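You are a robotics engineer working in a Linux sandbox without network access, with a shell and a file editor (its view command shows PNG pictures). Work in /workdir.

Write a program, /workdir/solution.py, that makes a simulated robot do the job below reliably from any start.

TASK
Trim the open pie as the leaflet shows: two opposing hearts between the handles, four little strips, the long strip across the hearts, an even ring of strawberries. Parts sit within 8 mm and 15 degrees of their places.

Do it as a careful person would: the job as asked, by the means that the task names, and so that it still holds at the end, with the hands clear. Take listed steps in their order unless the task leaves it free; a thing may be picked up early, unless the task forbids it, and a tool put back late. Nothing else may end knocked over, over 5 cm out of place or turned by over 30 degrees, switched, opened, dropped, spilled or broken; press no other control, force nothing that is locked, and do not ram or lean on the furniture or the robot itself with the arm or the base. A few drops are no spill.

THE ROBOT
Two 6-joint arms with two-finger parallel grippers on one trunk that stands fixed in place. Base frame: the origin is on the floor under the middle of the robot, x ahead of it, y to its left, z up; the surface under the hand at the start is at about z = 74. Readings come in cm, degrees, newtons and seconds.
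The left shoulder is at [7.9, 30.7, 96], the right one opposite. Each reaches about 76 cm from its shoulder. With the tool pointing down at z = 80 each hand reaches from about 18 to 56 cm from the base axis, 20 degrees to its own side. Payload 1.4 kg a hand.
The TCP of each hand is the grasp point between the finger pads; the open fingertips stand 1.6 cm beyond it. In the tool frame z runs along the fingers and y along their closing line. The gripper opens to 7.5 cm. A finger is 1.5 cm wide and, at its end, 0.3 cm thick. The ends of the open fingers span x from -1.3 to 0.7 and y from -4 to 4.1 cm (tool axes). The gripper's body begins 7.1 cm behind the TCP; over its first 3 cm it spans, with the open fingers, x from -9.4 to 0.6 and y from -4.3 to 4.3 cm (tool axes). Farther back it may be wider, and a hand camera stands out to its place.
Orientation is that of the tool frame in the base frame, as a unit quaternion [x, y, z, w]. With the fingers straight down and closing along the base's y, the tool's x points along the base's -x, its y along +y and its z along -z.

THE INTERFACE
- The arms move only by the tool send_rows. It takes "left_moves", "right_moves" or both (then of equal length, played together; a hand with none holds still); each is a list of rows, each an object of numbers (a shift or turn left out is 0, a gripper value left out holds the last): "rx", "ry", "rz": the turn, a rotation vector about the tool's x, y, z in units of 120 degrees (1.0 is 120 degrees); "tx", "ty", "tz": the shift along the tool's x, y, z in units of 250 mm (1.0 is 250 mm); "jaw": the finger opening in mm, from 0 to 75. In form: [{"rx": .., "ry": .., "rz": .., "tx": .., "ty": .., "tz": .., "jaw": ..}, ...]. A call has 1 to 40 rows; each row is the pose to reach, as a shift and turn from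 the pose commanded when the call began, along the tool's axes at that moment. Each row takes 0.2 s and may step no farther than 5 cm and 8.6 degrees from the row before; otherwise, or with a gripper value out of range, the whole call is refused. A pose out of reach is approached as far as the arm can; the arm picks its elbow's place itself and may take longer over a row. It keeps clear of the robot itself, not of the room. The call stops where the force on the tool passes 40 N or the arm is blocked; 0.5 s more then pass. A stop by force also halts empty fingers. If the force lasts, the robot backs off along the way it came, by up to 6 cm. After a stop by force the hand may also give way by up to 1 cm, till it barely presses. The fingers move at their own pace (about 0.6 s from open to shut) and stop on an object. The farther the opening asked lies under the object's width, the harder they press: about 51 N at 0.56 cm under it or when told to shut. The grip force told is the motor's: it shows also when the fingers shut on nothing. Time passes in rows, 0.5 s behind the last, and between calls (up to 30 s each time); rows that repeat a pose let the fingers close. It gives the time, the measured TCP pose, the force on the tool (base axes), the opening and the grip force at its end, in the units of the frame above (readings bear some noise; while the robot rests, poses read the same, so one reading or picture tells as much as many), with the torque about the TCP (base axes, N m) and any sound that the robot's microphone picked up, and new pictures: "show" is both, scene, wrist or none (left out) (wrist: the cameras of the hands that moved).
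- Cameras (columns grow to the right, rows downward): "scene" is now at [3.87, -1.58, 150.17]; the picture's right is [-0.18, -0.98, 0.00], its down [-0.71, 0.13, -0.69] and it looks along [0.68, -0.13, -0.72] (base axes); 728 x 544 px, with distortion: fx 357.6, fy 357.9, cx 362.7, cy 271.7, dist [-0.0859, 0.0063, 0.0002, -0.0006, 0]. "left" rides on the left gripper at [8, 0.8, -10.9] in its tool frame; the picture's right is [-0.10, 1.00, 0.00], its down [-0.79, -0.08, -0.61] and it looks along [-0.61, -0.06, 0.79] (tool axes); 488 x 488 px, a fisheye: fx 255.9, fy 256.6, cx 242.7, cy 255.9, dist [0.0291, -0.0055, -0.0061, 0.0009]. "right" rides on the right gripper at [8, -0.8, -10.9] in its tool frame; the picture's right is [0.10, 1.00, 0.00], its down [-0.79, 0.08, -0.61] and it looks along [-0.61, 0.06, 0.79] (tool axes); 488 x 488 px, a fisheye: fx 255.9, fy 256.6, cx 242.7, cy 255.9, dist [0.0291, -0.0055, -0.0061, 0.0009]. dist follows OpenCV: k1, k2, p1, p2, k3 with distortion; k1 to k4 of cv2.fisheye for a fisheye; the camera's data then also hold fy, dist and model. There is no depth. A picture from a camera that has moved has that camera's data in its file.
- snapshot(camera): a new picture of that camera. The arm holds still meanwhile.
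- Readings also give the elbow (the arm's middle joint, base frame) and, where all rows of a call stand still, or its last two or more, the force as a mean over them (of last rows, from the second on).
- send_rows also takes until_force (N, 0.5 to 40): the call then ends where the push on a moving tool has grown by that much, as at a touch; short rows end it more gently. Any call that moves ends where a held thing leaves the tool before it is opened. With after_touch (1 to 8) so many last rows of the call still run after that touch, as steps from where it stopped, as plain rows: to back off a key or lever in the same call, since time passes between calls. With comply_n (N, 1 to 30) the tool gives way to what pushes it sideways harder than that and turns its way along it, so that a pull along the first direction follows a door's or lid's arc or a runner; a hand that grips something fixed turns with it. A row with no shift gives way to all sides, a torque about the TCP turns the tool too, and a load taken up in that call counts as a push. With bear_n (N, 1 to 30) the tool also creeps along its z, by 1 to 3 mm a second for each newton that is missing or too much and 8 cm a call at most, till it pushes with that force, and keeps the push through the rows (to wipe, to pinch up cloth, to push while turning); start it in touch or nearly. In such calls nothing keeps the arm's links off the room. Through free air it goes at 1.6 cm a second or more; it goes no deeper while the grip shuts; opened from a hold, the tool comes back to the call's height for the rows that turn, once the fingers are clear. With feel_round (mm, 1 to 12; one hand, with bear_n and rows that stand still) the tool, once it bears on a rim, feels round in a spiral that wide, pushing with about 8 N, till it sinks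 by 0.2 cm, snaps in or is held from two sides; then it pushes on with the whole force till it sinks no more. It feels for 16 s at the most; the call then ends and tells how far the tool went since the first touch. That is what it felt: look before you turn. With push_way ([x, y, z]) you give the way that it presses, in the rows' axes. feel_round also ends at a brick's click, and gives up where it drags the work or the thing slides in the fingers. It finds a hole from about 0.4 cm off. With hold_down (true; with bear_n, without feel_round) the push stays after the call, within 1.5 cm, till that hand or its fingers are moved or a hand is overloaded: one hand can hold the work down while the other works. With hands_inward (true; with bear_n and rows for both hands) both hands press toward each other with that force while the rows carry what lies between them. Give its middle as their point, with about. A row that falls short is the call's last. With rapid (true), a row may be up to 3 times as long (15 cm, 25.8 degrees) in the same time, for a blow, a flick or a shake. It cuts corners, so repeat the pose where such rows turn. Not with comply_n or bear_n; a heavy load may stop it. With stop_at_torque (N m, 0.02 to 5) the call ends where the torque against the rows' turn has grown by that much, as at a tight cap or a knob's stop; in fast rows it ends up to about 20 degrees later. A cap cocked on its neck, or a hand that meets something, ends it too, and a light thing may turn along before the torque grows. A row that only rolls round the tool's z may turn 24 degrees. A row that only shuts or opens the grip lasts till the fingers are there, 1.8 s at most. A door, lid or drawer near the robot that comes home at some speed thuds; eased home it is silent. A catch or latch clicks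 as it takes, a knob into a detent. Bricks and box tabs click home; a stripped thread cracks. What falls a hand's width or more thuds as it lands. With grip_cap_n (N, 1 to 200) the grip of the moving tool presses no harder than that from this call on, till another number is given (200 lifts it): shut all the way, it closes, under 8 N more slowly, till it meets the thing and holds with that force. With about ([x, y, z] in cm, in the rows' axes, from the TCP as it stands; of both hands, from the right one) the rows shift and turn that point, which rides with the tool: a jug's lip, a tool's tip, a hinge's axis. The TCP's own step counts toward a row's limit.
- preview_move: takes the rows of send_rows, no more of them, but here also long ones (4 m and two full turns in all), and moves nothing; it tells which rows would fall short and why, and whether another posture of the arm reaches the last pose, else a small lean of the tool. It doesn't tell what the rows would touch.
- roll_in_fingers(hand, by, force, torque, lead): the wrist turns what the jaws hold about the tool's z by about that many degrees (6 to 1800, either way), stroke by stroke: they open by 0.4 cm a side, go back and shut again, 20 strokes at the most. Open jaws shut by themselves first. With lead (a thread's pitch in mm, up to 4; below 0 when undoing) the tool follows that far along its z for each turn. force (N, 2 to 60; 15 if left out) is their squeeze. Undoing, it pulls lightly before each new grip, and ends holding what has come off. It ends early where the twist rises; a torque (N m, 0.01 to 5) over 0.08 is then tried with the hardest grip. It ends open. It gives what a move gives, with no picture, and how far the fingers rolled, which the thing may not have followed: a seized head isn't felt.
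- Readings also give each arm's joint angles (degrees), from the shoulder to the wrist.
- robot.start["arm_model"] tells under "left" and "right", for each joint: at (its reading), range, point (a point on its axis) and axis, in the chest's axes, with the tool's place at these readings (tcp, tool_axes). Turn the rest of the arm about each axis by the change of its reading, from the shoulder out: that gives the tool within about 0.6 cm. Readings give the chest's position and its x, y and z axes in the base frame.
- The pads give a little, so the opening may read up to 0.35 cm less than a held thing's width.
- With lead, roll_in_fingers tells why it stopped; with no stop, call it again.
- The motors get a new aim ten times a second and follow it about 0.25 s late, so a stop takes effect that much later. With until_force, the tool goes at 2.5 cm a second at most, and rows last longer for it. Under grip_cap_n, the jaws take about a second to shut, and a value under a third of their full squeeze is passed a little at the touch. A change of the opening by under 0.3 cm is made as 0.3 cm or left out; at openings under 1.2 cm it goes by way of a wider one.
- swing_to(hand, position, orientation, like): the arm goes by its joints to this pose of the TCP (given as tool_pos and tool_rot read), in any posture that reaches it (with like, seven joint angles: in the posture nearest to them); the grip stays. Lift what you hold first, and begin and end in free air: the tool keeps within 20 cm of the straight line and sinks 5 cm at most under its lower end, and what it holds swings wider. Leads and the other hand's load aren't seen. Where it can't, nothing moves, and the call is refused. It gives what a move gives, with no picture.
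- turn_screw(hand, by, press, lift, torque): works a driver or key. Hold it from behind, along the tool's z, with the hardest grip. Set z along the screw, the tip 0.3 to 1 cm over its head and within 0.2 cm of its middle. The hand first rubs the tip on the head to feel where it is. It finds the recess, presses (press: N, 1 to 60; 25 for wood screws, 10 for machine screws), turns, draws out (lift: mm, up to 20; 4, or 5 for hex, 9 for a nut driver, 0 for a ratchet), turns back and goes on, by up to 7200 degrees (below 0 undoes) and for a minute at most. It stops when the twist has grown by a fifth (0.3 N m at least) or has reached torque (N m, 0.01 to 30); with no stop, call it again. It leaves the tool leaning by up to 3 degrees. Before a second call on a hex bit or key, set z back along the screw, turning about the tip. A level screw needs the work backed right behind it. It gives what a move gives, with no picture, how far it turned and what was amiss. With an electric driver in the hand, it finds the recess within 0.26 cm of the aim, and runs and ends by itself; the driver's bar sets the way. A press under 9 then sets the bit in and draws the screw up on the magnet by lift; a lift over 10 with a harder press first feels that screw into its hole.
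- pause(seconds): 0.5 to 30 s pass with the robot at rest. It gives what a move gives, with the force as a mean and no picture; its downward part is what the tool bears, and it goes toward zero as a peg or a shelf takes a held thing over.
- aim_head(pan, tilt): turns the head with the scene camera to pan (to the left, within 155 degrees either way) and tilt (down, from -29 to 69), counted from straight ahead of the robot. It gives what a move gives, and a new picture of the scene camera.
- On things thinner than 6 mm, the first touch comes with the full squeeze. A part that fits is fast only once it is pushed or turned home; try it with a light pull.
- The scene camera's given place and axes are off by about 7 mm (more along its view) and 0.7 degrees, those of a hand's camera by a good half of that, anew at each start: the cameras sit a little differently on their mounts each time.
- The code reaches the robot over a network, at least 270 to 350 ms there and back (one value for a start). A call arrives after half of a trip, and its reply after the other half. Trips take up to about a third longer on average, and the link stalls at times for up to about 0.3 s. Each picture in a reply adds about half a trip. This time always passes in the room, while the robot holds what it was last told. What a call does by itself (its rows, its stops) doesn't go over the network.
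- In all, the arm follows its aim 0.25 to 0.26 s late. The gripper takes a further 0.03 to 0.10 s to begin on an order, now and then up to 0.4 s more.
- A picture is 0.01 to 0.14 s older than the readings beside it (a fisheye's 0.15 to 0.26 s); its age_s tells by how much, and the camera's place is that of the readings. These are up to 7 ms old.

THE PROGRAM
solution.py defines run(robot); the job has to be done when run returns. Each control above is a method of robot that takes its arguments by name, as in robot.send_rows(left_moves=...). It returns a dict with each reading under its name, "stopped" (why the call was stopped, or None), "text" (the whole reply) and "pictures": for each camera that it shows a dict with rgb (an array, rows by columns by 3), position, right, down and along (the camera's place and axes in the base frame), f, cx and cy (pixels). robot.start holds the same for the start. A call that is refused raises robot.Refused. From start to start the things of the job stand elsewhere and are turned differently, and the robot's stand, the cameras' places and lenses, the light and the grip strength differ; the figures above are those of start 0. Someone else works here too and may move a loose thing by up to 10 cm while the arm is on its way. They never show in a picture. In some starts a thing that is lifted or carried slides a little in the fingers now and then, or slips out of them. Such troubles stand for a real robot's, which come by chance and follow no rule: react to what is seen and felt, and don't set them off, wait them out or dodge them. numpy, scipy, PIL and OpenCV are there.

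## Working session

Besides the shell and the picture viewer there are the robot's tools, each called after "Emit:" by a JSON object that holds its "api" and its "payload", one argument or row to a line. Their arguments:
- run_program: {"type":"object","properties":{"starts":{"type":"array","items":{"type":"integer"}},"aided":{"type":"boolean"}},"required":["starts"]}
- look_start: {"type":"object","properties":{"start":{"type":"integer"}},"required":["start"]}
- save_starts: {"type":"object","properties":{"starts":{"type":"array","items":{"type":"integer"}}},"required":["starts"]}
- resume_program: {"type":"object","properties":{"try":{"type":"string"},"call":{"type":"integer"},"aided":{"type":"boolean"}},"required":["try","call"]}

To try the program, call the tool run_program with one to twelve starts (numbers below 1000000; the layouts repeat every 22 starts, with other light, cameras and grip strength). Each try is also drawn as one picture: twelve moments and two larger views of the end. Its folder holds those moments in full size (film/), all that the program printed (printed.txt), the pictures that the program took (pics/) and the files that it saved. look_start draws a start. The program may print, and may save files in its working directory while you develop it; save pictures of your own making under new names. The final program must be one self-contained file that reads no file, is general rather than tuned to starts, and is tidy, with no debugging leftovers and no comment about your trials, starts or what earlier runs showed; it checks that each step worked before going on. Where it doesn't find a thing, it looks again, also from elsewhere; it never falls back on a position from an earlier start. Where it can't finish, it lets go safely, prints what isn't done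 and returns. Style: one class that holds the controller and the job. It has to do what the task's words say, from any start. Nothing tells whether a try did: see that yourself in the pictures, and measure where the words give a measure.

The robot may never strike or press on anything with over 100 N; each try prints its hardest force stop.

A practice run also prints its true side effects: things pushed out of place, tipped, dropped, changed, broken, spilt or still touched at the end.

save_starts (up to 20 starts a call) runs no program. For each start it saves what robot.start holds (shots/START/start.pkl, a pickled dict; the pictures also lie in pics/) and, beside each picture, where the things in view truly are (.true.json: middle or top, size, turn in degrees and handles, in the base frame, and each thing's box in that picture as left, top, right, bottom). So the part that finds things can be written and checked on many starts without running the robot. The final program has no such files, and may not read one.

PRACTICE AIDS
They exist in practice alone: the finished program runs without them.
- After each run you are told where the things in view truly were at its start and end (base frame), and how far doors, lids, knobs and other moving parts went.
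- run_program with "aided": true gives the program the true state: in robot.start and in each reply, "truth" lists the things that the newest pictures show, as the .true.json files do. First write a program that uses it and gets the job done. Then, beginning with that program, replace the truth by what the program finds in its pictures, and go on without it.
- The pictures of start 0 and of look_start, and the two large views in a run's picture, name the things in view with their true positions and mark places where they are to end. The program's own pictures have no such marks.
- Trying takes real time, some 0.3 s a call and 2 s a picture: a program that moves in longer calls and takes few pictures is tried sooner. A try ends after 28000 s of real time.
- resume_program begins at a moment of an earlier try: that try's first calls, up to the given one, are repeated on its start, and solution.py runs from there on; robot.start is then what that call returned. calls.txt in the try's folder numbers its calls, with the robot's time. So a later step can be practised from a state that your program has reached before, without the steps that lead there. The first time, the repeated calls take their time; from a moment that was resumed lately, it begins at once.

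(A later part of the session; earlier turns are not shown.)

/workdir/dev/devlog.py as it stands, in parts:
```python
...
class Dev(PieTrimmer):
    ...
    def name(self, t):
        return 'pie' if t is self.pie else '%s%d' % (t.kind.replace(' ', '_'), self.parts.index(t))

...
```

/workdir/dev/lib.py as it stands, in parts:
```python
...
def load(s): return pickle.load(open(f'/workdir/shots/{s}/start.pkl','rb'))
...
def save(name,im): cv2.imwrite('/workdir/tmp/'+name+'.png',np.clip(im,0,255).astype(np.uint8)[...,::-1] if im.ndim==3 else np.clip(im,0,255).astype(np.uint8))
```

```bash
cd /workdir; cat > solution.py <<'EOF'
import pickle, numpy as np
def run(robot):
    out=[]; H=('left','right')
    def G(rows,cap,wig=0):
        rr=[{'jaw':10.0*j,'tx':wig*0.002*(i+1)/len(rows)} if wig else {'jaw':10.0*j} for i,j in enumerate(rows)]
        r=robot.send_rows(left_moves=rr,right_moves=rr,show='none',grip_cap_n=cap)
        return [r['t']]+[r[h+'_gripper_width'] for h in H]+[r[h+'_grip_force'] for h in H]
    M=[(1.31,[.95,.95],200,0),(2.5,[.95],200,0),(2.5,[.95],2,0),(1.31,[.95],2,0),(1.31,[.95],200,1),(2.5,[.95],200,1),(1.6,[.95],6,0),(2.19,[1.88,1.57,1.26,.95],200,1),(1.31,[.95],2,1),(1.31,[.95],200,0)]
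    w=1
    for rep in range(22):
        for m,(pre,rows,cap,wig) in enumerate(M):
            a=G([2.5],200)
            if pre!=2.5: a=G([pre,pre],200)
            w=-w if wig else w
            b=G(rows,cap,wig*w)
            r=robot.pause(seconds=0.5)
            c=[r['t']]+[r[h+'_gripper_width'] for h in H]+[r[h+'_grip_force'] for h in H]
            out.append([m]+a+b+c)
    np.save('air.npy',np.array(out))
EOF
```

```text
(no output)
```

Emit:
{"api": "run_program", "payload": {
  "starts": [0,1,2,3,4,6,7,9]
}}

```text
start 0: the program ran to its end; ended at 1109 s after 814 calls; force stops 0; side effects: none; picture: runs/020_start0/film.png
truly, at the start (base frame, cm): thick pastry heart middle [54.6, 26.0, 75.2], turned 99.0 degrees; thick pastry heart middle [51.4, 17.1, 75.2], turned -90.0 degrees; little pastry strip middle [44.4, 29.2, 75.2], turned -12.0 degrees; little pastry strip middle [43.7, 24.5, 75.2], turned -4.0 degrees; little pastry strip middle [42.0, 20.9, 75.2], turned -34.0 degrees; little pastry strip middle [42.4, 15.2, 75.2], turned -4.0 degrees; long pastry strip middle [45.2, 9.7, 75.2], turned -6.0 degrees; hulled strawberry middle [68.6, -54.0, 75.7], turned 51.0 degrees; hulled strawberry middle [37.2, -33.3, 75.7], turned -60.0 degrees; hulled strawberry middle [72.6, -48.3, 75.7], turned 127.0 degrees; hulled strawberry middle [49.0, -51.1, 76.5], turned 86.0 degrees; hulled strawberry middle [28.8, -32.9, 75.7], turned -19.0 degrees; hulled strawberry middle [48.7, -64.0, 75.7], turned 172.0 degrees; hulled strawberry middle [54.9, -43.3, 76.5], turned 178.0 degrees; hulled strawberry middle [71.7, -61.1, 75.7], turned 73.0 degrees; hulled strawberry middle [35.6, -21.1, 75.7], turned -87.0 degrees
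truly, at the end (base frame, cm): thick pastry heart middle [54.6, 26.0, 75.2], turned 99.0 degrees; thick pastry heart middle [51.4, 17.1, 75.2], turned -90.0 degrees; little pastry strip middle [44.4, 29.2, 75.2], turned -12.0 degrees; little pastry strip middle [43.7, 24.5, 75.2], turned -4.0 degrees; little pastry strip middle [42.0, 20.9, 75.2], turned -34.0 degrees; little pastry strip middle [42.4, 15.2, 75.2], turned -4.0 degrees; long pastry strip middle [45.2, 9.7, 75.2], turned -6.0 degrees; hulled strawberry middle [68.6, -54.0, 75.7], turned 51.0 degrees; hulled strawberry middle [37.2, -33.3, 75.7], turned -60.0 degrees; hulled strawberry middle [72.6, -48.3, 75.7], turned 127.0 degrees; hulled strawberry middle [49.0, -51.1, 76.5], turned 86.0 degrees; hulled strawberry middle [28.8, -32.9, 75.7], turned -19.0 degrees; hulled strawberry middle [48.7, -64.0, 75.7], turned 172.0 degrees; hulled strawberry middle [54.9, -43.3, 76.5], turned 178.0 degrees; hulled strawberry middle [71.7, -61.1, 75.7], turned 73.0 degrees; hulled strawberry middle [35.6, -21.1, 75.7], turned -87.0 degrees

start 1: the program ran to its end; ended at 1117 s after 814 calls; force stops 0; side effects: none; picture: runs/020_start1/film.png
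truly, at the start (base frame, cm): thick pastry heart middle [54.3, 27.8, 75.2], turned -75.0 degrees; thick pastry heart middle [55.4, 21.5, 75.2], turned -158.0 degrees; little pastry strip middle [45.0, 24.9, 75.2], turned -137.0 degrees; little pastry strip middle [47.2, 22.3, 75.2], turned 27.0 degrees; little pastry strip middle [49.1, 18.0, 75.2], turned 19.0 degrees; little pastry strip middle [49.8, 13.9, 75.2], turned -122.0 degrees; long pastry strip middle [56.3, 10.5, 75.2], turned 25.0 degrees; hulled strawberry middle [48.8, -30.0, 75.2], turned 46.0 degrees; hulled strawberry middle [68.8, -54.7, 75.7], turned 19.0 degrees; hulled strawberry middle [36.8, -33.7, 75.7], turned -103.0 degrees; hulled strawberry middle [73.7, -33.9, 75.7], turned -175.0 degrees; hulled strawberry middle [42.0, -33.0, 75.7], turned -153.0 degrees; hulled strawberry middle [37.5, -26.4, 75.7], turned -39.0 degrees; hulled strawberry middle [51.6, -44.1, 76.5], turned 76.0 degrees; hulled strawberry middle [38.9, -47.5, 75.7], turned 132.0 degrees; hulled strawberry middle [69.2, -35.5, 75.2], turned -89.0 degrees
truly, at the end (base frame, cm): thick pastry heart middle [54.3, 27.8, 75.2], turned -75.0 degrees; thick pastry heart middle [55.4, 21.5, 75.2], turned -158.0 degrees; little pastry strip middle [45.0, 24.9, 75.2], turned -137.0 degrees; little pastry strip middle [47.2, 22.3, 75.2], turned 27.0 degrees; little pastry strip middle [49.1, 18.0, 75.2], turned 19.0 degrees; little pastry strip middle [49.8, 13.9, 75.2], turned -122.0 degrees; long pastry strip middle [56.3, 10.5, 75.2], turned 25.0 degrees; hulled strawberry middle [48.8, -30.0, 75.2], turned 46.0 degrees; hulled strawberry middle [68.8, -54.7, 75.7], turned 19.0 degrees; hulled strawberry middle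 [36.8, -33.7, 75.7], turned -103.0 degrees; hulled strawberry middle [73.7, -33.9, 75.7], turned -175.0 degrees; hulled strawberry middle [42.0, -33.0, 75.7], turned -153.0 degrees; hulled strawberry middle [37.5, -26.4, 75.7], turned -39.0 degrees; hulled strawberry middle [51.6, -44.1, 76.5], turned 76.0 degrees; hulled strawberry middle [38.9, -47.5, 75.7], turned 132.0 degrees; hulled strawberry middle [69.2, -35.5, 75.2], turned -89.0 degrees

start 2: the program ran to its end; ended at 1120 s after 814 calls; force stops 0; side effects: none; picture: runs/020_start2/film.png
truly, at the start (base frame, cm): thick pastry heart middle [54.9, 43.0, 75.2], turned -112.0 degrees; thick pastry heart middle [51.2, 35.6, 75.2], turned -98.0 degrees; little pastry strip middle [46.0, 48.5, 75.2], turned -20.0 degrees; little pastry strip middle [44.7, 44.0, 75.2], turned -12.0 degrees; little pastry strip middle [43.4, 39.4, 75.2], turned -20.0 degrees; little pastry strip middle [42.0, 34.9, 75.2], turned -12.0 degrees; long pastry strip middle [44.1, 29.1, 75.2], turned -14.0 degrees; hulled strawberry middle [70.2, -23.6, 75.7], turned 51.0 degrees; hulled strawberry middle [58.3, -16.9, 76.5], turned -105.0 degrees; hulled strawberry middle [44.3, -8.1, 75.7], turned 87.0 degrees; hulled strawberry middle [39.7, -28.5, 75.7], turned 177.0 degrees; hulled strawberry middle [72.0, -18.4, 75.7], turned -178.0 degrees; hulled strawberry middle [57.5, -47.7, 75.7], turned 7.0 degrees; hulled strawberry middle [43.3, -38.9, 75.7], turned -131.0 degrees; hulled strawberry middle [33.4, -22.1, 75.7], turned 68.0 degrees; hulled strawberry middle [50.3, -17.1, 76.5], turned 162.0 degrees
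truly, at the end (base frame, cm): thick pastry heart middle [54.9, 43.0, 75.2], turned -112.0 degrees; thick pastry heart middle [51.2, 35.6, 75.2], turned -98.0 degrees; little pastry strip middle [46.0, 48.5, 75.2], turned -20.0 degrees; little pastry strip middle [44.7, 44.0, 75.2], turned -12.0 degrees; little pastry strip middle [43.4, 39.4, 75.2], turned -20.0 degrees; little pastry strip middle [42.0, 34.9, 75.2], turned -12.0 degrees; long pastry strip middle [44.1, 29.1, 75.2], turned -14.0 degrees; hulled strawberry middle [70.2, -23.6, 75.7], turned 51.0 degrees; hulled strawberry middle [58.3, -16.9, 76.5], turned -105.0 degrees; hulled strawberry middle [44.3, -8.1, 75.7], turned 87.0 degrees; hulled strawberry middle [39.7, -28.5, 75.7], turned 177.0 degrees; hulled strawberry middle [72.0, -18.4, 75.7], turned -178.0 degrees; hulled strawberry middle [57.5, -47.7, 75.7], turned 7.0 degrees; hulled strawberry middle [43.3, -38.9, 75.7], turned -131.0 degrees; hulled strawberry middle [33.4, -22.1, 75.7], turned 68.0 degrees; hulled strawberry middle [50.3, -17.1, 76.5], turned 162.0 degrees

start 3: the program ran to its end; ended at 1129 s after 814 calls; force stops 0; side effects: none; picture: runs/020_start3/film.png
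truly, at the start (base frame, cm): thick pastry heart middle [57.8, 35.4, 75.2], turned -117.0 degrees; thick pastry heart middle [55.0, 27.5, 75.2], turned -101.0 degrees; little pastry strip middle [50.5, 40.6, 75.2], turned -23.0 degrees; little pastry strip middle [48.9, 36.2, 75.2], turned -15.0 degrees; little pastry strip middle [47.4, 31.7, 75.2], turned -23.0 degrees; little pastry strip middle [45.8, 27.3, 75.2], turned -15.0 degrees; long pastry strip middle [45.5, 20.7, 75.2], turned 133.0 degrees; hulled strawberry middle [52.1, -44.5, 76.5], turned -139.0 degrees; hulled strawberry middle [71.8, -39.6, 75.7], turned 129.0 degrees; hulled strawberry middle [64.5, -40.4, 76.5], turned -166.0 degrees; hulled strawberry middle [72.3, -29.7, 75.7], turned -141.0 degrees; hulled strawberry middle [28.1, -29.7, 75.7], turned -14.0 degrees; hulled strawberry middle [49.7, -51.3, 75.7], turned -38.0 degrees; hulled strawberry middle [38.8, -46.8, 75.7], turned -65.0 degrees; hulled strawberry middle [61.2, -33.6, 76.5], turned -80.0 degrees; hulled strawberry middle [35.5, -38.4, 75.7], turned -142.0 degrees
truly, at the end (base frame, cm): thick pastry heart middle [57.8, 35.4, 75.2], turned -117.0 degrees; thick pastry heart middle [55.0, 27.5, 75.2], turned -101.0 degrees; little pastry strip middle [50.5, 40.6, 75.2], turned -23.0 degrees; little pastry strip middle [48.9, 36.2, 75.2], turned -15.0 degrees; little pastry strip middle [47.4, 31.7, 75.2], turned -23.0 degrees; little pastry strip middle [45.8, 27.3, 75.2], turned -15.0 degrees; long pastry strip middle [45.5, 20.7, 75.2], turned 133.0 degrees; hulled strawberry middle [52.1, -44.5, 76.5], turned -139.0 degrees; hulled strawberry middle [71.8, -39.6, 75.7], turned 129.0 degrees; hulled strawberry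 middle [64.5, -40.4, 76.5], turned -166.0 degrees; hulled strawberry middle [72.3, -29.7, 75.7], turned -141.0 degrees; hulled strawberry middle [28.1, -29.7, 75.7], turned -14.0 degrees; hulled strawberry middle [49.7, -51.3, 75.7], turned -38.0 degrees; hulled strawberry middle [38.8, -46.8, 75.7], turned -65.0 degrees; hulled strawberry middle [61.2, -33.6, 76.5], turned -80.0 degrees; hulled strawberry middle [35.5, -38.4, 75.7], turned -142.0 degrees

start 4: the program ran to its end; ended at 1123 s after 814 calls; force stops 0; side effects: none; picture: runs/020_start4/film.png
truly, at the start (base frame, cm): thick pastry heart middle [63.2, 25.5, 75.2], turned -111.0 degrees; thick pastry heart middle [62.4, 15.6, 75.2], turned 71.0 degrees; little pastry strip middle [55.3, 29.9, 75.2], turned -17.0 degrees; little pastry strip middle [54.3, 25.3, 75.2], turned -9.0 degrees; little pastry strip middle [53.2, 20.7, 75.2], turned -17.0 degrees; little pastry strip middle [52.2, 16.1, 75.2], turned -9.0 degrees; long pastry strip middle [54.6, 10.5, 75.2], turned -11.0 degrees; hulled strawberry middle [51.2, -57.4, 76.5], turned 70.0 degrees; hulled strawberry middle [71.4, -38.2, 75.7], turned -154.0 degrees; hulled strawberry middle [43.8, -51.9, 75.2], turned -111.0 degrees; hulled strawberry middle [38.5, -65.3, 75.7], turned -141.0 degrees; hulled strawberry middle [58.8, -49.2, 76.5], turned -29.0 degrees; hulled strawberry middle [76.6, -40.5, 75.7], turned 167.0 degrees; hulled strawberry middle [43.9, -19.8, 75.7], turned 120.0 degrees; hulled strawberry middle [64.0, -64.2, 75.7], turned -142.0 degrees; hulled strawberry middle [36.9, -46.4, 75.7], turned 12.0 degrees
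truly, at the end (base frame, cm): thick pastry heart middle [63.2, 25.5, 75.2], turned -111.0 degrees; thick pastry heart middle [62.4, 15.6, 75.2], turned 71.0 degrees; little pastry strip middle [55.3, 29.9, 75.2], turned -17.0 degrees; little pastry strip middle [54.3, 25.3, 75.2], turned -9.0 degrees; little pastry strip middle [53.2, 20.7, 75.2], turned -17.0 degrees; little pastry strip middle [52.2, 16.1, 75.2], turned -9.0 degrees; long pastry strip middle [54.6, 10.5, 75.2], turned -11.0 degrees; hulled strawberry middle [51.2, -57.4, 76.5], turned 70.0 degrees; hulled strawberry middle [71.4, -38.2, 75.7], turned -154.0 degrees; hulled strawberry middle [43.8, -51.9, 75.2], turned -111.0 degrees; hulled strawberry middle [38.5, -65.3, 75.7], turned -141.0 degrees; hulled strawberry middle [58.8, -49.2, 76.5], turned -29.0 degrees; hulled strawberry middle [76.6, -40.5, 75.7], turned 167.0 degrees; hulled strawberry middle [43.9, -19.8, 75.7], turned 120.0 degrees; hulled strawberry middle [64.0, -64.2, 75.7], turned -142.0 degrees; hulled strawberry middle [36.9, -46.4, 75.7], turned 12.0 degrees

start 6: the program ran to its end; ended at 1161 s after 814 calls; force stops 0; side effects: none; picture: runs/020_start6/film.png
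truly, at the start (base frame, cm): thick pastry heart middle [57.4, 37.6, 75.2], turned -157.0 degrees; thick pastry heart middle [58.3, 28.4, 75.2], turned -87.0 degrees; little pastry strip middle [50.6, 39.9, 75.2], turned -9.0 degrees; little pastry strip middle [50.2, 35.2, 75.2], turned -1.0 degrees; little pastry strip middle [48.2, 32.1, 75.2], turned 0.0 degrees; little pastry strip middle [49.4, 25.9, 75.2], turned -1.0 degrees; long pastry strip middle [52.6, 20.6, 75.2], turned -3.0 degrees; hulled strawberry middle [53.9, -52.8, 75.7], turned 118.0 degrees; hulled strawberry middle [30.2, -37.5, 75.7], turned 61.0 degrees; hulled strawberry middle [32.5, -18.3, 75.7], turned -9.0 degrees; hulled strawberry middle [52.4, -42.4, 76.5], turned 147.0 degrees; hulled strawberry middle [76.8, -32.5, 75.7], turned -138.0 degrees; hulled strawberry middle [77.5, -26.8, 75.7], turned -138.0 degrees; hulled strawberry middle [65.1, -27.6, 76.5], turned -54.0 degrees; hulled strawberry middle [39.9, -19.5, 75.7], turned -160.0 degrees; hulled strawberry middle [71.1, -36.5, 75.7], turned 151.0 degrees
truly, at the end (base frame, cm): thick pastry heart middle [57.4, 37.6, 75.2], turned -157.0 degrees; thick pastry heart middle [58.3, 28.4, 75.2], turned -87.0 degrees; little pastry strip middle [50.6, 39.9, 75.2], turned -9.0 degrees; little pastry strip middle [50.2, 35.2, 75.2], turned -1.0 degrees; little pastry strip middle [48.2, 32.1, 75.2], turned 0.0 degrees; little pastry strip middle [49.4, 25.9, 75.2], turned -1.0 degrees; long pastry strip middle [52.6, 20.6, 75.2], turned -3.0 degrees; hulled strawberry middle [53.9, -52.8, 75.7], turned 118.0 degrees; hulled strawberry middle [30.2, -37.5, 75.7], turned 61.0 degrees; hulled strawberry middle [32.5,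 -18.3, 75.7], turned -9.0 degrees; hulled strawberry middle [52.4, -42.4, 76.5], turned 147.0 degrees; hulled strawberry middle [76.8, -32.5, 75.7], turned -138.0 degrees; hulled strawberry middle [77.5, -26.8, 75.7], turned -138.0 degrees; hulled strawberry middle [65.1, -27.6, 76.5], turned -54.0 degrees; hulled strawberry middle [39.9, -19.5, 75.7], turned -160.0 degrees; hulled strawberry middle [71.1, -36.5, 75.7], turned 151.0 degrees

start 7: the program ran to its end; ended at 1155 s after 814 calls; force stops 0; side effects: none; picture: runs/020_start7/film.png
truly, at the start (base frame, cm): thick pastry heart middle [57.1, 29.7, 75.2], turned -47.0 degrees; thick pastry heart middle [54.3, 22.6, 75.2], turned -88.0 degrees; little pastry strip middle [46.9, 34.4, 75.2], turned -10.0 degrees; little pastry strip middle [46.4, 29.7, 75.2], turned -2.0 degrees; little pastry strip middle [44.6, 25.4, 75.2], turned 141.0 degrees; little pastry strip middle [45.3, 20.4, 75.2], turned -2.0 degrees; long pastry strip middle [48.4, 15.0, 75.2], turned -4.0 degrees; hulled strawberry middle [67.3, -51.7, 75.7], turned 14.0 degrees; hulled strawberry middle [77.7, -37.9, 75.7], turned -135.0 degrees; hulled strawberry middle [32.0, -52.6, 75.7], turned 6.0 degrees; hulled strawberry middle [74.4, -29.2, 75.7], turned 15.0 degrees; hulled strawberry middle [41.2, -51.6, 75.7], turned -8.0 degrees; hulled strawberry middle [57.6, -61.3, 75.7], turned -56.0 degrees; hulled strawberry middle [58.5, -30.0, 76.5], turned 92.0 degrees; hulled strawberry middle [49.4, -49.9, 76.5], turned 47.0 degrees; hulled strawberry middle [54.1, -35.7, 76.5], turned -156.0 degrees
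truly, at the end (base frame, cm): thick pastry heart middle [57.1, 29.7, 75.2], turned -47.0 degrees; thick pastry heart middle [54.3, 22.6, 75.2], turned -88.0 degrees; little pastry strip middle [46.9, 34.4, 75.2], turned -10.0 degrees; little pastry strip middle [46.4, 29.7, 75.2], turned -2.0 degrees; little pastry strip middle [44.6, 25.4, 75.2], turned 141.0 degrees; little pastry strip middle [45.3, 20.4, 75.2], turned -2.0 degrees; long pastry strip middle [48.4, 15.0, 75.2], turned -4.0 degrees; hulled strawberry middle [67.3, -51.7, 75.7], turned 14.0 degrees; hulled strawberry middle [77.7, -37.9, 75.7], turned -135.0 degrees; hulled strawberry middle [32.0, -52.6, 75.7], turned 6.0 degrees; hulled strawberry middle [74.4, -29.2, 75.7], turned 15.0 degrees; hulled strawberry middle [41.2, -51.6, 75.7], turned -8.0 degrees; hulled strawberry middle [57.6, -61.3, 75.7], turned -56.0 degrees; hulled strawberry middle [58.5, -30.0, 76.5], turned 92.0 degrees; hulled strawberry middle [49.4, -49.9, 76.5], turned 47.0 degrees; hulled strawberry middle [54.1, -35.7, 76.5], turned -156.0 degrees

start 9: the program ran to its end; ended at 1112 s after 814 calls; force stops 0; side effects: none; picture: runs/020_start9/film.png
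truly, at the start (base frame, cm): thick pastry heart middle [62.0, 24.7, 75.2], turned -44.0 degrees; thick pastry heart middle [60.8, 15.6, 75.2], turned -79.0 degrees; little pastry strip middle [51.5, 25.9, 75.2], turned -1.0 degrees; little pastry strip middle [51.8, 21.3, 75.2], turned 7.0 degrees; little pastry strip middle [52.1, 16.6, 75.2], turned -1.0 degrees; little pastry strip middle [52.4, 11.9, 75.2], turned 7.0 degrees; long pastry strip middle [56.3, 7.1, 75.2], turned 5.0 degrees; hulled strawberry middle [51.6, -46.4, 76.5], turned -52.0 degrees; hulled strawberry middle [40.9, -40.5, 75.7], turned -170.0 degrees; hulled strawberry middle [38.1, -20.7, 75.7], turned 27.0 degrees; hulled strawberry middle [71.2, -55.3, 75.7], turned 48.0 degrees; hulled strawberry middle [79.3, -40.0, 75.7], turned -17.0 degrees; hulled strawberry middle [40.9, -29.6, 75.7], turned -18.0 degrees; hulled strawberry middle [61.3, -56.4, 76.5], turned -58.0 degrees; hulled strawberry middle [37.6, -58.4, 75.7], turned -76.0 degrees; hulled strawberry middle [43.5, -51.6, 75.2], turned -84.0 degrees
truly, at the end (base frame, cm): thick pastry heart middle [62.0, 24.7, 75.2], turned -44.0 degrees; thick pastry heart middle [60.8, 15.6, 75.2], turned -79.0 degrees; little pastry strip middle [51.5, 25.9, 75.2], turned -1.0 degrees; little pastry strip middle [51.8, 21.3, 75.2], turned 7.0 degrees; little pastry strip middle [52.1, 16.6, 75.2], turned -1.0 degrees; little pastry strip middle [52.4, 11.9, 75.2], turned 7.0 degrees; long pastry strip middle [56.3, 7.1, 75.2], turned 5.0 degrees; hulled strawberry middle [51.6, -46.4, 76.5], turned -52.0 degrees; hulled strawberry middle [40.9, -40.5, 75.7], turned -170.0 degrees; hulled strawberry middle [38.1, -20.7, 75.7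], turned 27.0 degrees; hulled strawberry middle [71.2, -55.3, 75.7], turned 48.0 degrees; hulled strawberry middle [79.3, -40.0, 75.7], turned -17.0 degrees; hulled strawberry middle [40.9, -29.6, 75.7], turned -18.0 degrees; hulled strawberry middle [61.3, -56.4, 76.5], turned -58.0 degrees; hulled strawberry middle [37.6, -58.4, 75.7], turned -76.0 degrees; hulled strawberry middle [43.5, -51.6, 75.2], turned -84.0 degrees
```

```bash
cd /workdir; cat > dev/air.py <<'EOF'
import numpy as np,glob,sys
A=np.vstack([np.load(f) for f in glob.glob('runs/%s_*/air.npy'%sys.argv[1])])
np.set_printoptions(precision=2,suppress=True,linewidth=200)
for m in np.unique(A[:,0]):
    B=A[A[:,0]==m]
    pre=B[:,2:4].ravel(); w=B[:,7:9].ravel(); w2=B[:,12:14].ravel(); dt=B[:,6]-B[:,1]; f=B[:,9:11].ravel()
    P=lambda x:np.percentile(x,[0,2,10,50,90,98,100])
    print(int(m),'pre',P(pre),'dt',P(dt)); print('   w',P(w),'w2',P(w2),'n<.82:',(w<.82).sum(),(w2<.82).sum(),'of',len(w), 'F',P(f)[-2:])
EOF
python dev/air.py 020
```

```text
0 pre [1.25 1.26 1.27 1.3  1.34 1.37 1.37] dt [1.2  1.2  1.2  1.3  1.4  1.75 1.8 ]
   w [0.84 0.87 0.91 0.99 1.02 1.02 1.04] w2 [0.84 0.87 0.91 0.99 1.02 1.02 1.04] n<.82: 0 0 of 352 F [0.2 0.3]
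1 pre [2.44 2.45 2.46 2.51 2.53 2.55 2.55] dt [1.  1.2 1.2 1.3 1.4 1.5 1.7]
   w [0.84 0.86 0.9  1.01 1.02 1.02 1.04] w2 [0.84 0.86 0.9  1.01 1.02 1.02 1.04] n<.82: 0 0 of 352 F [0.2 0.3]
2 pre [2.44 2.45 2.47 2.51 2.52 2.54 2.55] dt [1.6  1.75 1.8  1.9  2.05 2.5  2.6 ]
   w [0.71 0.73 0.77 0.84 1.01 1.03 1.26] w2 [0.74 0.77 0.8  0.84 1.01 1.03 1.05] n<.82: 96 65 of 352 F [0.2 0.3]
3 pre [1.25 1.26 1.29 1.32 1.34 1.36 1.37] dt [1.  1.  1.1 1.6 1.6 1.7 1.8]
   w [0.77 0.77 0.8  0.85 0.99 1.03 1.05] w2 [0.77 0.77 0.8  0.85 0.99 1.03 1.05] n<.82: 57 57 of 352 F [0.2 0.3]
4 pre [1.25 1.26 1.27 1.32 1.36 1.37 1.37] dt [1.  1.  1.1 1.5 1.6 1.7 1.8]
   w [0.84 0.85 0.86 0.94 1.01 1.02 1.04] w2 [0.84 0.85 0.86 0.94 1.01 1.02 1.04] n<.82: 0 0 of 352 F [0.2 0.3]
5 pre [2.44 2.44 2.45 2.5  2.53 2.55 2.55] dt [1.  1.2 1.2 1.3 1.3 1.4 1.6]
   w [0.85 0.86 0.91 0.99 1.02 1.02 1.04] w2 [0.85 0.86 0.91 0.99 1.02 1.02 1.04] n<.82: 0 0 of 352 F [0.2 0.2]
6 pre [1.54 1.55 1.56 1.61 1.63 1.65 1.66] dt [1.  1.1 1.2 1.3 1.5 1.9 2. ]
   w [0.66 0.72 0.78 0.84 1.02 1.05 1.31] w2 [0.77 0.78 0.8  0.85 1.02 1.04 1.06] n<.82: 88 60 of 352 F [0.2 0.2]
7 pre [2.13 2.13 2.14 2.2  2.24 2.24 2.24] dt [1.6  1.6  1.6  1.85 2.2  2.4  2.5 ]
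   w [0.84 0.86 0.88 0.95 1.01 1.02 1.04] w2 [0.84 0.86 0.88 0.95 1.01 1.02 1.04] n<.82: 0 0 of 352 F [0.2 0.2]
8 pre [1.25 1.26 1.27 1.3  1.35 1.36 1.37] dt [1.  1.  1.1 1.6 1.7 1.8 1.9]
   w [0.67 0.77 0.78 0.84 0.97 1.01 1.25] w2 [0.77 0.77 0.78 0.85 0.96 1.01 1.04] n<.82: 98 88 of 352 F [0.2 2.3]
9 pre [1.25 1.26 1.27 1.32 1.35 1.36 1.37] dt [1.  1.  1.  1.5 1.6 1.7 1.8]
   w [0.84 0.86 0.88 0.98 1.02 1.02 1.04] w2 [0.84 0.86 0.88 0.98 1.02 1.02 1.04] n<.82: 0 0 of 352 F [0.2 0.2]
```

```bash
cd /workdir; cat > tmp/a.py <<'EOF'
import numpy as np,glob
np.set_printoptions(precision=2,suppress=True,linewidth=220)
for s in (0,1,2):
    A=np.load('runs/020_start%d/air.npy'%s)
    for m in (0,1,9,2,6):
        B=A[A[:,0]==m][:16]
        print(s,m,' '.join('%d>%d(%d)'%(b[2]*100+.5,b[12]*100+.5,(b[6]-b[1])*10+.5) for b in B))
    print(np.unique(A[:,[2,7,12]].round(2)))
EOF
python tmp/a.py; grep -h GRIP runs/018_*/log.txt | cut -c1-190 | grep -i "long\|berry" | head -60
```

```text
0 0 136>88(13) 129>99(12) 136>92(14) 133>102(12) 129>95(12) 129>99(12) 129>95(12) 133>102(13) 133>102(12) 133>102(12) 133>102(14) 133>102(13) 126>92(12) 129>95(12) 133>102(13) 133>102(12)
0 1 252>99(12) 252>99(13) 252>102(12) 252>102(13) 245>92(13) 248>99(12) 245>92(13) 252>102(12) 252>102(13) 252>102(12) 252>102(12) 252>102(13) 252>88(13) 245>92(13) 252>102(12) 252>102(12)
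0 9 129>99(10) 129>95(16) 136>92(13) 133>88(16) 136>88(12) 129>99(10) 133>102(16) 133>102(15) 136>92(13) 133>102(15) 136>92(10) 133>88(16) 129>99(10) 133>102(16) 133>102(16) 129>99(15)
0 2 248>99(18) 252>82(18) 252>102(18) 252>82(18) 252>82(19) 248>85(18) 252>102(18) 252>85(18) 252>102(16) 252>82(19) 252>102(19) 252>85(19) 248>85(18) 252>85(20) 252>82(19) 252>82(18)
0 6 160>82(12) 156>88(12) 163>85(13) 163>85(18) 156>102(17) 163>85(13) 163>102(12) 156>85(11) 160>82(12) 156>102(12) 163>85(13) 160>78(13) 160>105(12) 160>102(12) 156>102(20) 160>82(13)
[0.71 0.75 0.78 0.82 0.85 0.88 0.92 0.95 0.99 1.02 1.05 1.26 1.29 1.33 1.36 1.56 1.6  1.63 2.14 2.18 2.21 2.24 2.45 2.48 2.52 2.55]
1 0 126>94(12) 129>101(13) 126>94(13) 133>101(13) 136>91(12) 129>98(12) 129>98(13) 129>98(14) 126>94(12) 129>101(17) 129>98(13) 129>94(12) 136>91(13) 129>101(13) 129>101(17) 129>101(13)
1 1 252>88(13) 252>101(12) 245>91(12) 252>101(12) 248>101(12) 248>98(15) 248>98(13) 248>98(13) 255>88(13) 252>101(13) 248>94(12) 245>91(13) 248>98(12) 248>101(13) 248>101(12) 252>101(13)
1 9 129>101(16) 133>88(11) 133>101(16) 129>94(15) 136>88(16) 136>91(16) 136>88(16) 133>88(16) 129>101(15) 129>98(15) 133>88(15) 126>94(15) 129>101(10) 136>91(15) 136>91(12) 133>101(15)
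1 2 248>88(19) 252>80(19) 248>80(19) 252>84(19) 248>80(19) 248>91(19) 248>94(24) 248>94(20) 248>77(19) 252>101(19) 245>101(23) 252>101(18) 248>80(19) 248>101(20) 248>101(18) 252>101(18)
1 6 157>91(12) 161>101(13) 157>94(12) 165>88(13) 161>101(11) 157>94(12) 161>84(13) 161>101(13) 161>84(12) 161>84(12) 161>84(20) 161>80(12) 161>101(13) 161>98(12) 157>80(13) 161>101(13)
[0.73 0.77 0.8  0.84 0.88 0.91 0.94 0.98 1.01 1.05 1.26 1.29 1.33 1.36 1.57 1.61 1.65 2.13 2.2  2.24 2.45 2.48 2.52 2.55]
2 0 134>89(13) 130>101(13) 132>101(12) 130>101(14) 132>101(13) 127>94(12) 132>101(12) 130>98(18) 127>94(12) 127>94(13) 127>94(12) 132>101(13) 134>89(13) 132>101(13) 127>94(12) 137>91(14)
2 1 247>96(15) 250>101(12) 252>101(13) 250>101(12) 252>101(13) 254>86(13) 252>101(12) 247>96(13) 254>89(13) 254>89(13) 252>86(12) 252>101(13) 250>98(12) 252>101(13) 254>89(13) 252>101(12)
2 9 130>101(15) 132>101(15) 130>101(11) 132>101(10) 132>86(10) 132>101(16) 130>98(16) 130>96(16) 134>86(16) 127>96(16) 132>101(17) 127>96(15) 132>101(11) 134>86(11) 127>96(10) 132>101(10)
2 2 247>101(24) 250>101(23) 252>101(19) 250>79(18) 252>101(18) 247>89(19) 252>101(17) 247>86(19) 250>77(19) 250>77(18) 247>86(19) 252>82(19) 247>91(18) 252>82(18) 250>77(18) 252>84(18)
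2 6 163>106(13) 161>101(12) 163>84(10) 161>82(10) 161>82(12) 166>89(13) 163>84(13) 163>84(12) 161>84(12) 161>82(12) 163>84(13) 158>91(13) 161>98(13) 161>82(11) 163>84(13) 163>84(13)
[0.67 0.72 0.74 0.77 0.79 0.82 0.84 0.86 0.89 0.91 0.94 0.96 0.98 1.01 1.03 1.06 1.25 1.27 1.3  1.32 1.34 1.37 1.56 1.58 1.61 1.63 1.66 2.14 2.16 2.18 2.21 2.23 2.45 2.47 2.5  2.52 2.54]
191 362.6 GRIP m0 long_strip6 [47. 10.] 0.93 1.05/1.9~1.05/1.9 0.99/2.5~0.99/3.1 1.02/2.4~1.02/1.7 1.05/1.4~1.05/1.3 0.99/2.8~0.99/3.1
214 407.7 GRIP m1 berry13 [ 30. -33.] 2.55 2.58/4.2~2.58/4.1 2.58/4.3~2.58/3.7 2.58/4.3~2.58/4.8 2.58/5.3~2.58/5.2 2.62/2.9~2.62/2.9
236 444.1 GRIP m2 berry7 [ 36. -21.] 2.55 2.58/3.6~2.58/3.2 2.55/0.1!~2.55/0.1 2.55/0.1~2.55/0.0 2.55/0.0~2.55/0.1 2.55/0.0~2.55/0.2
263 487.1 GRIP m3 berry9 [ 38. -33.] 2.55 2.55/0.2!~2.55/0.1 2.55/0.0~2.55/0.1 2.55/0.2~2.55/0.2 2.55/0.1~2.55/0.2 2.55/0.0~2.55/0.0
285 527.1 GRIP m4 berry14 [ 50. -51.] 2.55 2.52/8.5~2.48/7.6 2.55/4.0!~2.55/4.1 2.55/4.3!~2.55/4.1 2.48/8.0!~2.48/7.9 2.55/3.6!~2.55/4.5
204 385.5 GRIP m4 long_strip6 [57. 11.] 0.93 0.73/10.2~0.88/1.9 0.94/1.0~0.94/0.4 0.94/1.4~0.94/1.0 0.91/1.4~0.91/1.7 1.01/0.1~1.01/0.0
228 436.4 GRIP m0 berry10 [ 37. -34.] 2.55 2.59/5.5~2.59/4.9 2.59/5.2~2.59/5.1 2.59/5.5~2.59/4.6 2.59/5.5~2.59/5.4 2.59/5.8~2.59/5.0
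248 471.6 GRIP m1 berry12 [ 37. -27.] 2.55 2.62/3.3~2.62/2.9 2.62/3.1~2.62/3.8 2.62/4.5~2.62/4.6 2.59/5.6~2.59/4.5 2.59/4.7~2.59/4.8
267 501.2 GRIP m2 berry7 [ 42. -34.] 2.55 2.55/7.8~2.55/8.2 2.62/4.0~2.62/4.0 2.62/4.6~2.62/4.4 2.62/5.5~2.62/4.8 2.62/5.4~2.62/4.6
294 545.0 GRIP m3 berry8 [ 39. -48.] 2.55 2.59/4.6~2.59/4.2 2.59/4.2~2.59/4.6 2.59/0.6!~2.59/0.1 2.59/0.0~2.59/0.1 2.59/0.0~2.59/0.1
203 379.8 GRIP m3 long_strip6 [46. 29.] 0.93 0.94/4.5~0.94/3.7 0.94/4.0!~0.94/4.0 0.94/3.9!~0.94/4.1 0.94/3.6!~0.94/4.3 0.96/3.9~0.96/3.2
225 423.3 GRIP m4 berry8 [ 35. -23.] 2.55 2.54/6.5!~2.54/6.5 2.62/3.6~2.62/3.3 2.59/4.6~2.59/4.0 2.57/10.6~2.47/13.0 2.57/5.5~2.57/5.9
245 459.0 GRIP m0 berry16 [ 41. -29.] 2.55 2.59/5.4~2.59/5.8 2.59/5.7~2.59/5.5 2.59/5.4~2.59/5.6 2.59/5.3~2.59/5.4 2.59/5.1~2.59/5.1
264 493.4 GRIP m1 berry12 [ 45. -40.] 2.55 2.59/4.8~2.59/5.0 2.59/5.0~2.59/5.6 2.59/5.4~2.59/5.7 2.59/5.0~2.59/4.6 2.59/5.5~2.59/5.5
283 526.8 GRIP m2 berry9 [46. -9.] 2.55 2.57/6.8!~2.57/7.1 2.54/7.3!~2.54/7.9 2.57/6.9!~2.57/7.0 2.57/0.1!~2.57/0.0 2.57/0.1~2.57/0.0
192 370.6 GRIP m0 long_strip6 [47. 20.] 0.93 0.99/2.8~0.99/2.2 0.93/4.3~0.93/4.3 1.06/0.7~1.06/0.8 0.96/0.7~0.42/54.4 0.46/4.0~0.46/4.4
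215 417.4 GRIP m1 berry12 [ 28. -30.] 2.55 2.58/4.0~2.58/4.2 2.62/1.9~2.62/1.5 2.58/3.4~2.59/3.5 2.56/4.7~2.56/4.3 2.54/5.1!~2.54/4.8
235 450.5 GRIP m2 berry10 [ 35. -39.] 2.55 2.53/7.8!~2.53/8.2 2.54/6.1!~2.54/6.8 2.54/0.1!~2.54/0.1 2.54/0.0~2.54/0.1 2.54/0.1~2.54/0.1
260 489.6 GRIP m3 berry11 [ 38. -48.] 2.55 2.54/0.2!~2.54/0.2 2.54/0.1~2.54/0.1 2.54/0.1~2.54/0.0 2.54/0.0~2.54/0.0 2.54/0.1~2.54/0.0
280 524.6 GRIP m4 berry13 [ 51. -46.] 2.55 2.62/3.8~2.62/3.7 2.61/10.7~2.54/7.6 2.61/4.8~2.62/3.7 2.59/5.1~2.59/5.4 2.59/4.9~2.59/5.4
202 379.7 GRIP m3 long_strip6 [55. 11.] 0.93 0.94/3.8!~0.94/3.6 0.96/3.8!~0.96/2.9 0.96/3.0~0.96/3.5 0.96/3.7~0.96/3.2 0.96/2.6~0.96/3.1
226 426.6 GRIP m4 berry7 [ 40. -27.] 2.55 2.59/3.4~2.59/3.3 2.57/4.0~2.57/4.1 2.57/10.7~2.50/8.5 2.59/3.4~2.59/4.3 2.54/11.3~2.50/8.6
248 468.2 GRIP m0 berry8 [ 37. -46.] 2.55 2.64/2.0~2.64/2.2 2.66/1.3~2.66/1.1 2.62/2.4~2.62/2.3 2.59/2.8~2.59/3.0 2.57/4.5~2.57/4.0
268 505.1 GRIP m1 berry9 [ 44. -19.] 2.55 2.57/4.5~2.57/4.5 2.54/4.5!~2.54/4.3 2.06/26.3~2.50/0.1 2.50/0.0~2.50/0.2 2.50/0.2~2.50/0.1
290 544.0 GRIP m2 berry11 [ 38. -65.] 2.55 2.59/4.4~2.59/4.4 2.54/7.5!~2.54/7.2 2.62/4.1~2.62/4.1 2.59/4.3~2.59/4.7 2.54/6.5!~2.54/6.6
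195 379.8 GRIP m2 long_strip6 [54. 19.] 0.93 0.94/1.9~0.94/0.9 0.91/1.8~0.91/2.5 1.01/0.0~1.01/0.2 0.99/0.1~0.99/0.1 0.99/0.1~0.96/0.1
224 436.4 GRIP m3 berry9 [ 31. -38.] 2.55 2.47/6.6!~2.47/7.4 2.50/7.0!~2.50/7.2 2.50/7.1!~2.50/6.4 2.50/7.4~2.50/7.7 2.50/7.4~2.50/7.4
246 477.9 GRIP m4 berry12 [ 34. -18.] 2.55 2.57/4.4~2.57/4.9 2.57/5.8~2.57/5.4 2.57/5.5~2.57/5.1 2.57/5.1~2.57/5.0 2.57/5.2~2.57/5.6
267 517.0 GRIP m0 berry7 [ 41. -20.] 2.55 2.57/4.8~2.57/5.0 2.57/5.1~2.57/5.4 2.57/4.8~2.57/4.8 2.57/4.9~2.57/5.1 2.63/3.3~2.63/3.2
286 553.3 GRIP m1 berry14 [ 49. -54.] 2.55 2.60/4.1~2.60/4.3 2.65/2.8~2.65/2.6 2.63/3.7~2.63/3.8 2.65/1.9~2.65/2.0 2.60/3.8~2.60/3.9
```

```bash
cd /workdir; cat > tmp/a.py <<'EOF'
import pickle,glob,re,numpy as np
rows=[]
for d in sorted(glob.glob('runs/019_*')):
    C=pickle.load(open(d+'/calls.pkl','rb'))
    last=0
    for l in open(d+'/log.txt'):
        if ' GRIP ' not in l: continue
        w=l.split(); n=int(w[0]); m=w[3]; name=w[4]; h={'l':'left','r':'right'}[w[6]]
        if m.startswith('pos0') and 'heart' not in name:
            W=1.1 if 'long' in name else 1.4; aim=W-float(m[3:])
            seq=[(c['n'],c['r']['t'],c['r'][h+'_gripper_width'],c['r'][h+'_grip_force']) for c in C if last<c['n']<=n]
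            out=[]
            for a,b,c,e in zip(seq,seq[1:],seq[2:],seq[3:]):
                if a[2]>W+0.65 and abs(b[2]-aim-0.36)<0.15 and c[2]<W+0.2:
                    out.append('%d>%d/%d(%d)'%(b[2]*100+.5,c[2]*100+.5,c[3]*10+.5,(c[1]-b[1])*10+.5))
            print(d[-2:],name[:4],round(aim,2),' '.join(out))
        last=n
EOF
python tmp/a.py; ls runs/019_start9 | grep -v "^s[0-9]"; tail -3 runs/019_start9/calls.txt
```

```text
t0 litt 1.24 160>126/32(15) 156>119/60(17) 156>116/65(12) 156>116/66(15) 156>116/66(16) 156>116/70(13) 156>116/75(10) 156>119/55(16) 160>116/57(16) 156>116/73(11) 156>116/60(10)
t0 litt 1.28 167>133/22(16) 163>119/52(16) 167>133/19(11) 160>116/65(16) 167>133/16(16) 160>116/63(15) 167>126/0(16) 167>126/2(15) 163>126/8(10) 163>122/2(11) 163>122/1(16)
t0 long 0.94 133>95/48(17) 133>95/46(18) 133>95/39(11) 126>99/37(15) 129>126/1(16) 133>92/27(16) 133>102/1(15) 129>102/11(16) 133>88/24(15) 129>99/8(11) 129>68/150(10)
t1 long 0.97 133>94/32(10) 133>94/41(11) 133>94/31(11) 136>94/26(15) 136>98/27(12) 129>101/22(16) 129>101/0(15) 133>101/1(11) 133>101/1(15) 133>101/0(11) 133>101/0(10)
t2 litt 1.24 158>125/27(13) 163>115/54(13) 156>115/61(15) 163>127/1(18) 156>127/0(16) 156>127/1(15) 156>127/1(16) 156>127/0(11) 156>127/0(17) 156>127/1(16) 156>127/1(16)
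t2 litt 1.28 168>132/0(15) 163>132/2(16) 161>132/0(16) 161>132/4(15) 161>130/3(10) 161>132/7(16) 163>132/2(10) 163>132/2(10) 163>134/10(15) 166>125/3(11) 166>127/11(16)
t2 long 0.97 139>101/22(13) 130>101/1(16) 130>101/8(16) 132>103/8(11) 134>91/12(11) 130>98/6(15) 130>101/13(16) 132>101/6(16) 134>103/1(16) 134>91/22(15) 130>98/1(11)
t3 litt 1.24 160>125/32(13) 163>115/62(11) 155>114/69(15) 163>126/1(16) 155>126/1(11) 163>125/0(13) 163>123/0(16) 162>122/0(15) 162>120/0(10) 158>118/2(16) 158>128/1(16)
t3 litt 1.28 168>128/1(10) 168>128/0(15) 168>128/1(15) 168>128/0(15) 168>128/1(15) 168>128/0(16) 168>128/0(11) 168>128/1(15) 168>128/1(15) 168>128/1(15) 168>128/1(15)
t3 long 0.97 138>99/26(13) 130>125/1(16) 131>125/1(15) 134>91/21(16) 131>101/0(16) 131>102/4(16) 131>70/146(11) 131>94/1(16) 134>90/0(11) 130>99/0(16) 130>99/1(16)
t4 litt 1.24 156>115/58(17) 166>127/7(11) 158>127/1(11) 156>127/0(11) 156>125/0(10) 156>125/0(15) 163>125/1(13) 163>122/1(16) 161>120/1(11) 161>122/5(15) 161>120/0(16)
t4 litt 1.28 168>130/25(16) 161>118/41(15) 168>130/15(16) 161>115/49(12) 166>130/21(13) 161>125/1(16) 163>125/1(15) 163>125/1(16) 163>125/1(15) 163>125/0(17) 163>125/0(10)
t4 long 0.97 134>96/31(15) 137>96/24(18) 137>98/25(13) 139>98/17(13) 130>98/1(16) 130>98/1(16) 130>98/0(10) 139>96/0(10) 134>91/8(15) 132>101/0(11) 132>101/1(10)
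t6 litt 1.24 164>127/32(16) 156>117/67(12) 159>117/72(16) 156>117/73(16) 156>117/65(17) 159>117/77(17) 156>117/62(13) 159>117/68(13) 159>117/62(17) 159>117/63(11) 159>117/69(16)
t6 litt 1.28 164>130/27(14) 169>133/15(12) 164>127/26(15) 169>130/21(11) 161>117/61(18) 169>130/21(11) 161>117/74(16) 166>130/18(17) 161>117/61(16) 166>130/20(11) 161>117/66(16)
t6 long 0.97 127>101/22(16) 130>75/130(11) 135>91/18(11) 133>101/1(16) 133>101/1(17) 133>101/0(17) 130>101/2(11) 130>101/1(11) 130>99/3(11) 130>99/0(12) 130>99/2(16)
t7 litt 1.28 161>117/54(11) 167>130/20(16) 158>125/0(17) 165>123/1(16) 163>132/0(11) 161>132/1(16) 158>130/1(17) 167>128/1(17) 165>125/0(16) 165>123/0(11) 163>132/0(16)
t7 litt 1.24 165>128/21(16) 158>117/58(16) 156>117/60(16) 156>117/56(16) 156>117/70(16) 156>117/61(17) 156>117/51(17) 158>117/59(16) 156>114/63(16) 165>121/14(14) 161>121/1(11)
t7 long 0.97 130>125/2(17) 134>92/17(11) 132>123/1(16) 132>73/133(11) 130>99/0(16) 128>97/11(16) 136>95/12(16) 132>73/136(11) 130>99/0(16) 136>97/11(11) 134>92/14(11)
t9 litt 1.24 155>127/0(11) 158>127/0(16) 155>127/0(10) 155>127/1(16) 155>127/4(17) 155>127/0(11) 155>127/1(16) 155>127/1(15) 155>127/1(16) 155>127/0(10) 155>124/0(15)
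t9 litt 1.28 167>130/20(12) 167>130/19(13) 161>118/63(11) 167>130/19(11) 161>118/71(15) 167>130/20(16) 161>118/61(10) 167>130/9(16) 161>118/61(11) 167>130/14(15) 161>118/60(11)
t9 long 0.97 130>96/1(10) 136>96/0(10) 136>90/0(10) 130>99/1(10) 127>96/0(11) 136>93/1(10) 133>102/1(10) 133>102/1(15) 133>102/0(16) 133>102/1(15) 133>102/0(16)
calls.pkl
calls.txt
end.pkl
film
film.png
log.txt
pics
printed.txt
solution.py
world.pkl
502 902.8 s send_rows
503 905.5 s send_rows
504 909.7 s send_rows
```

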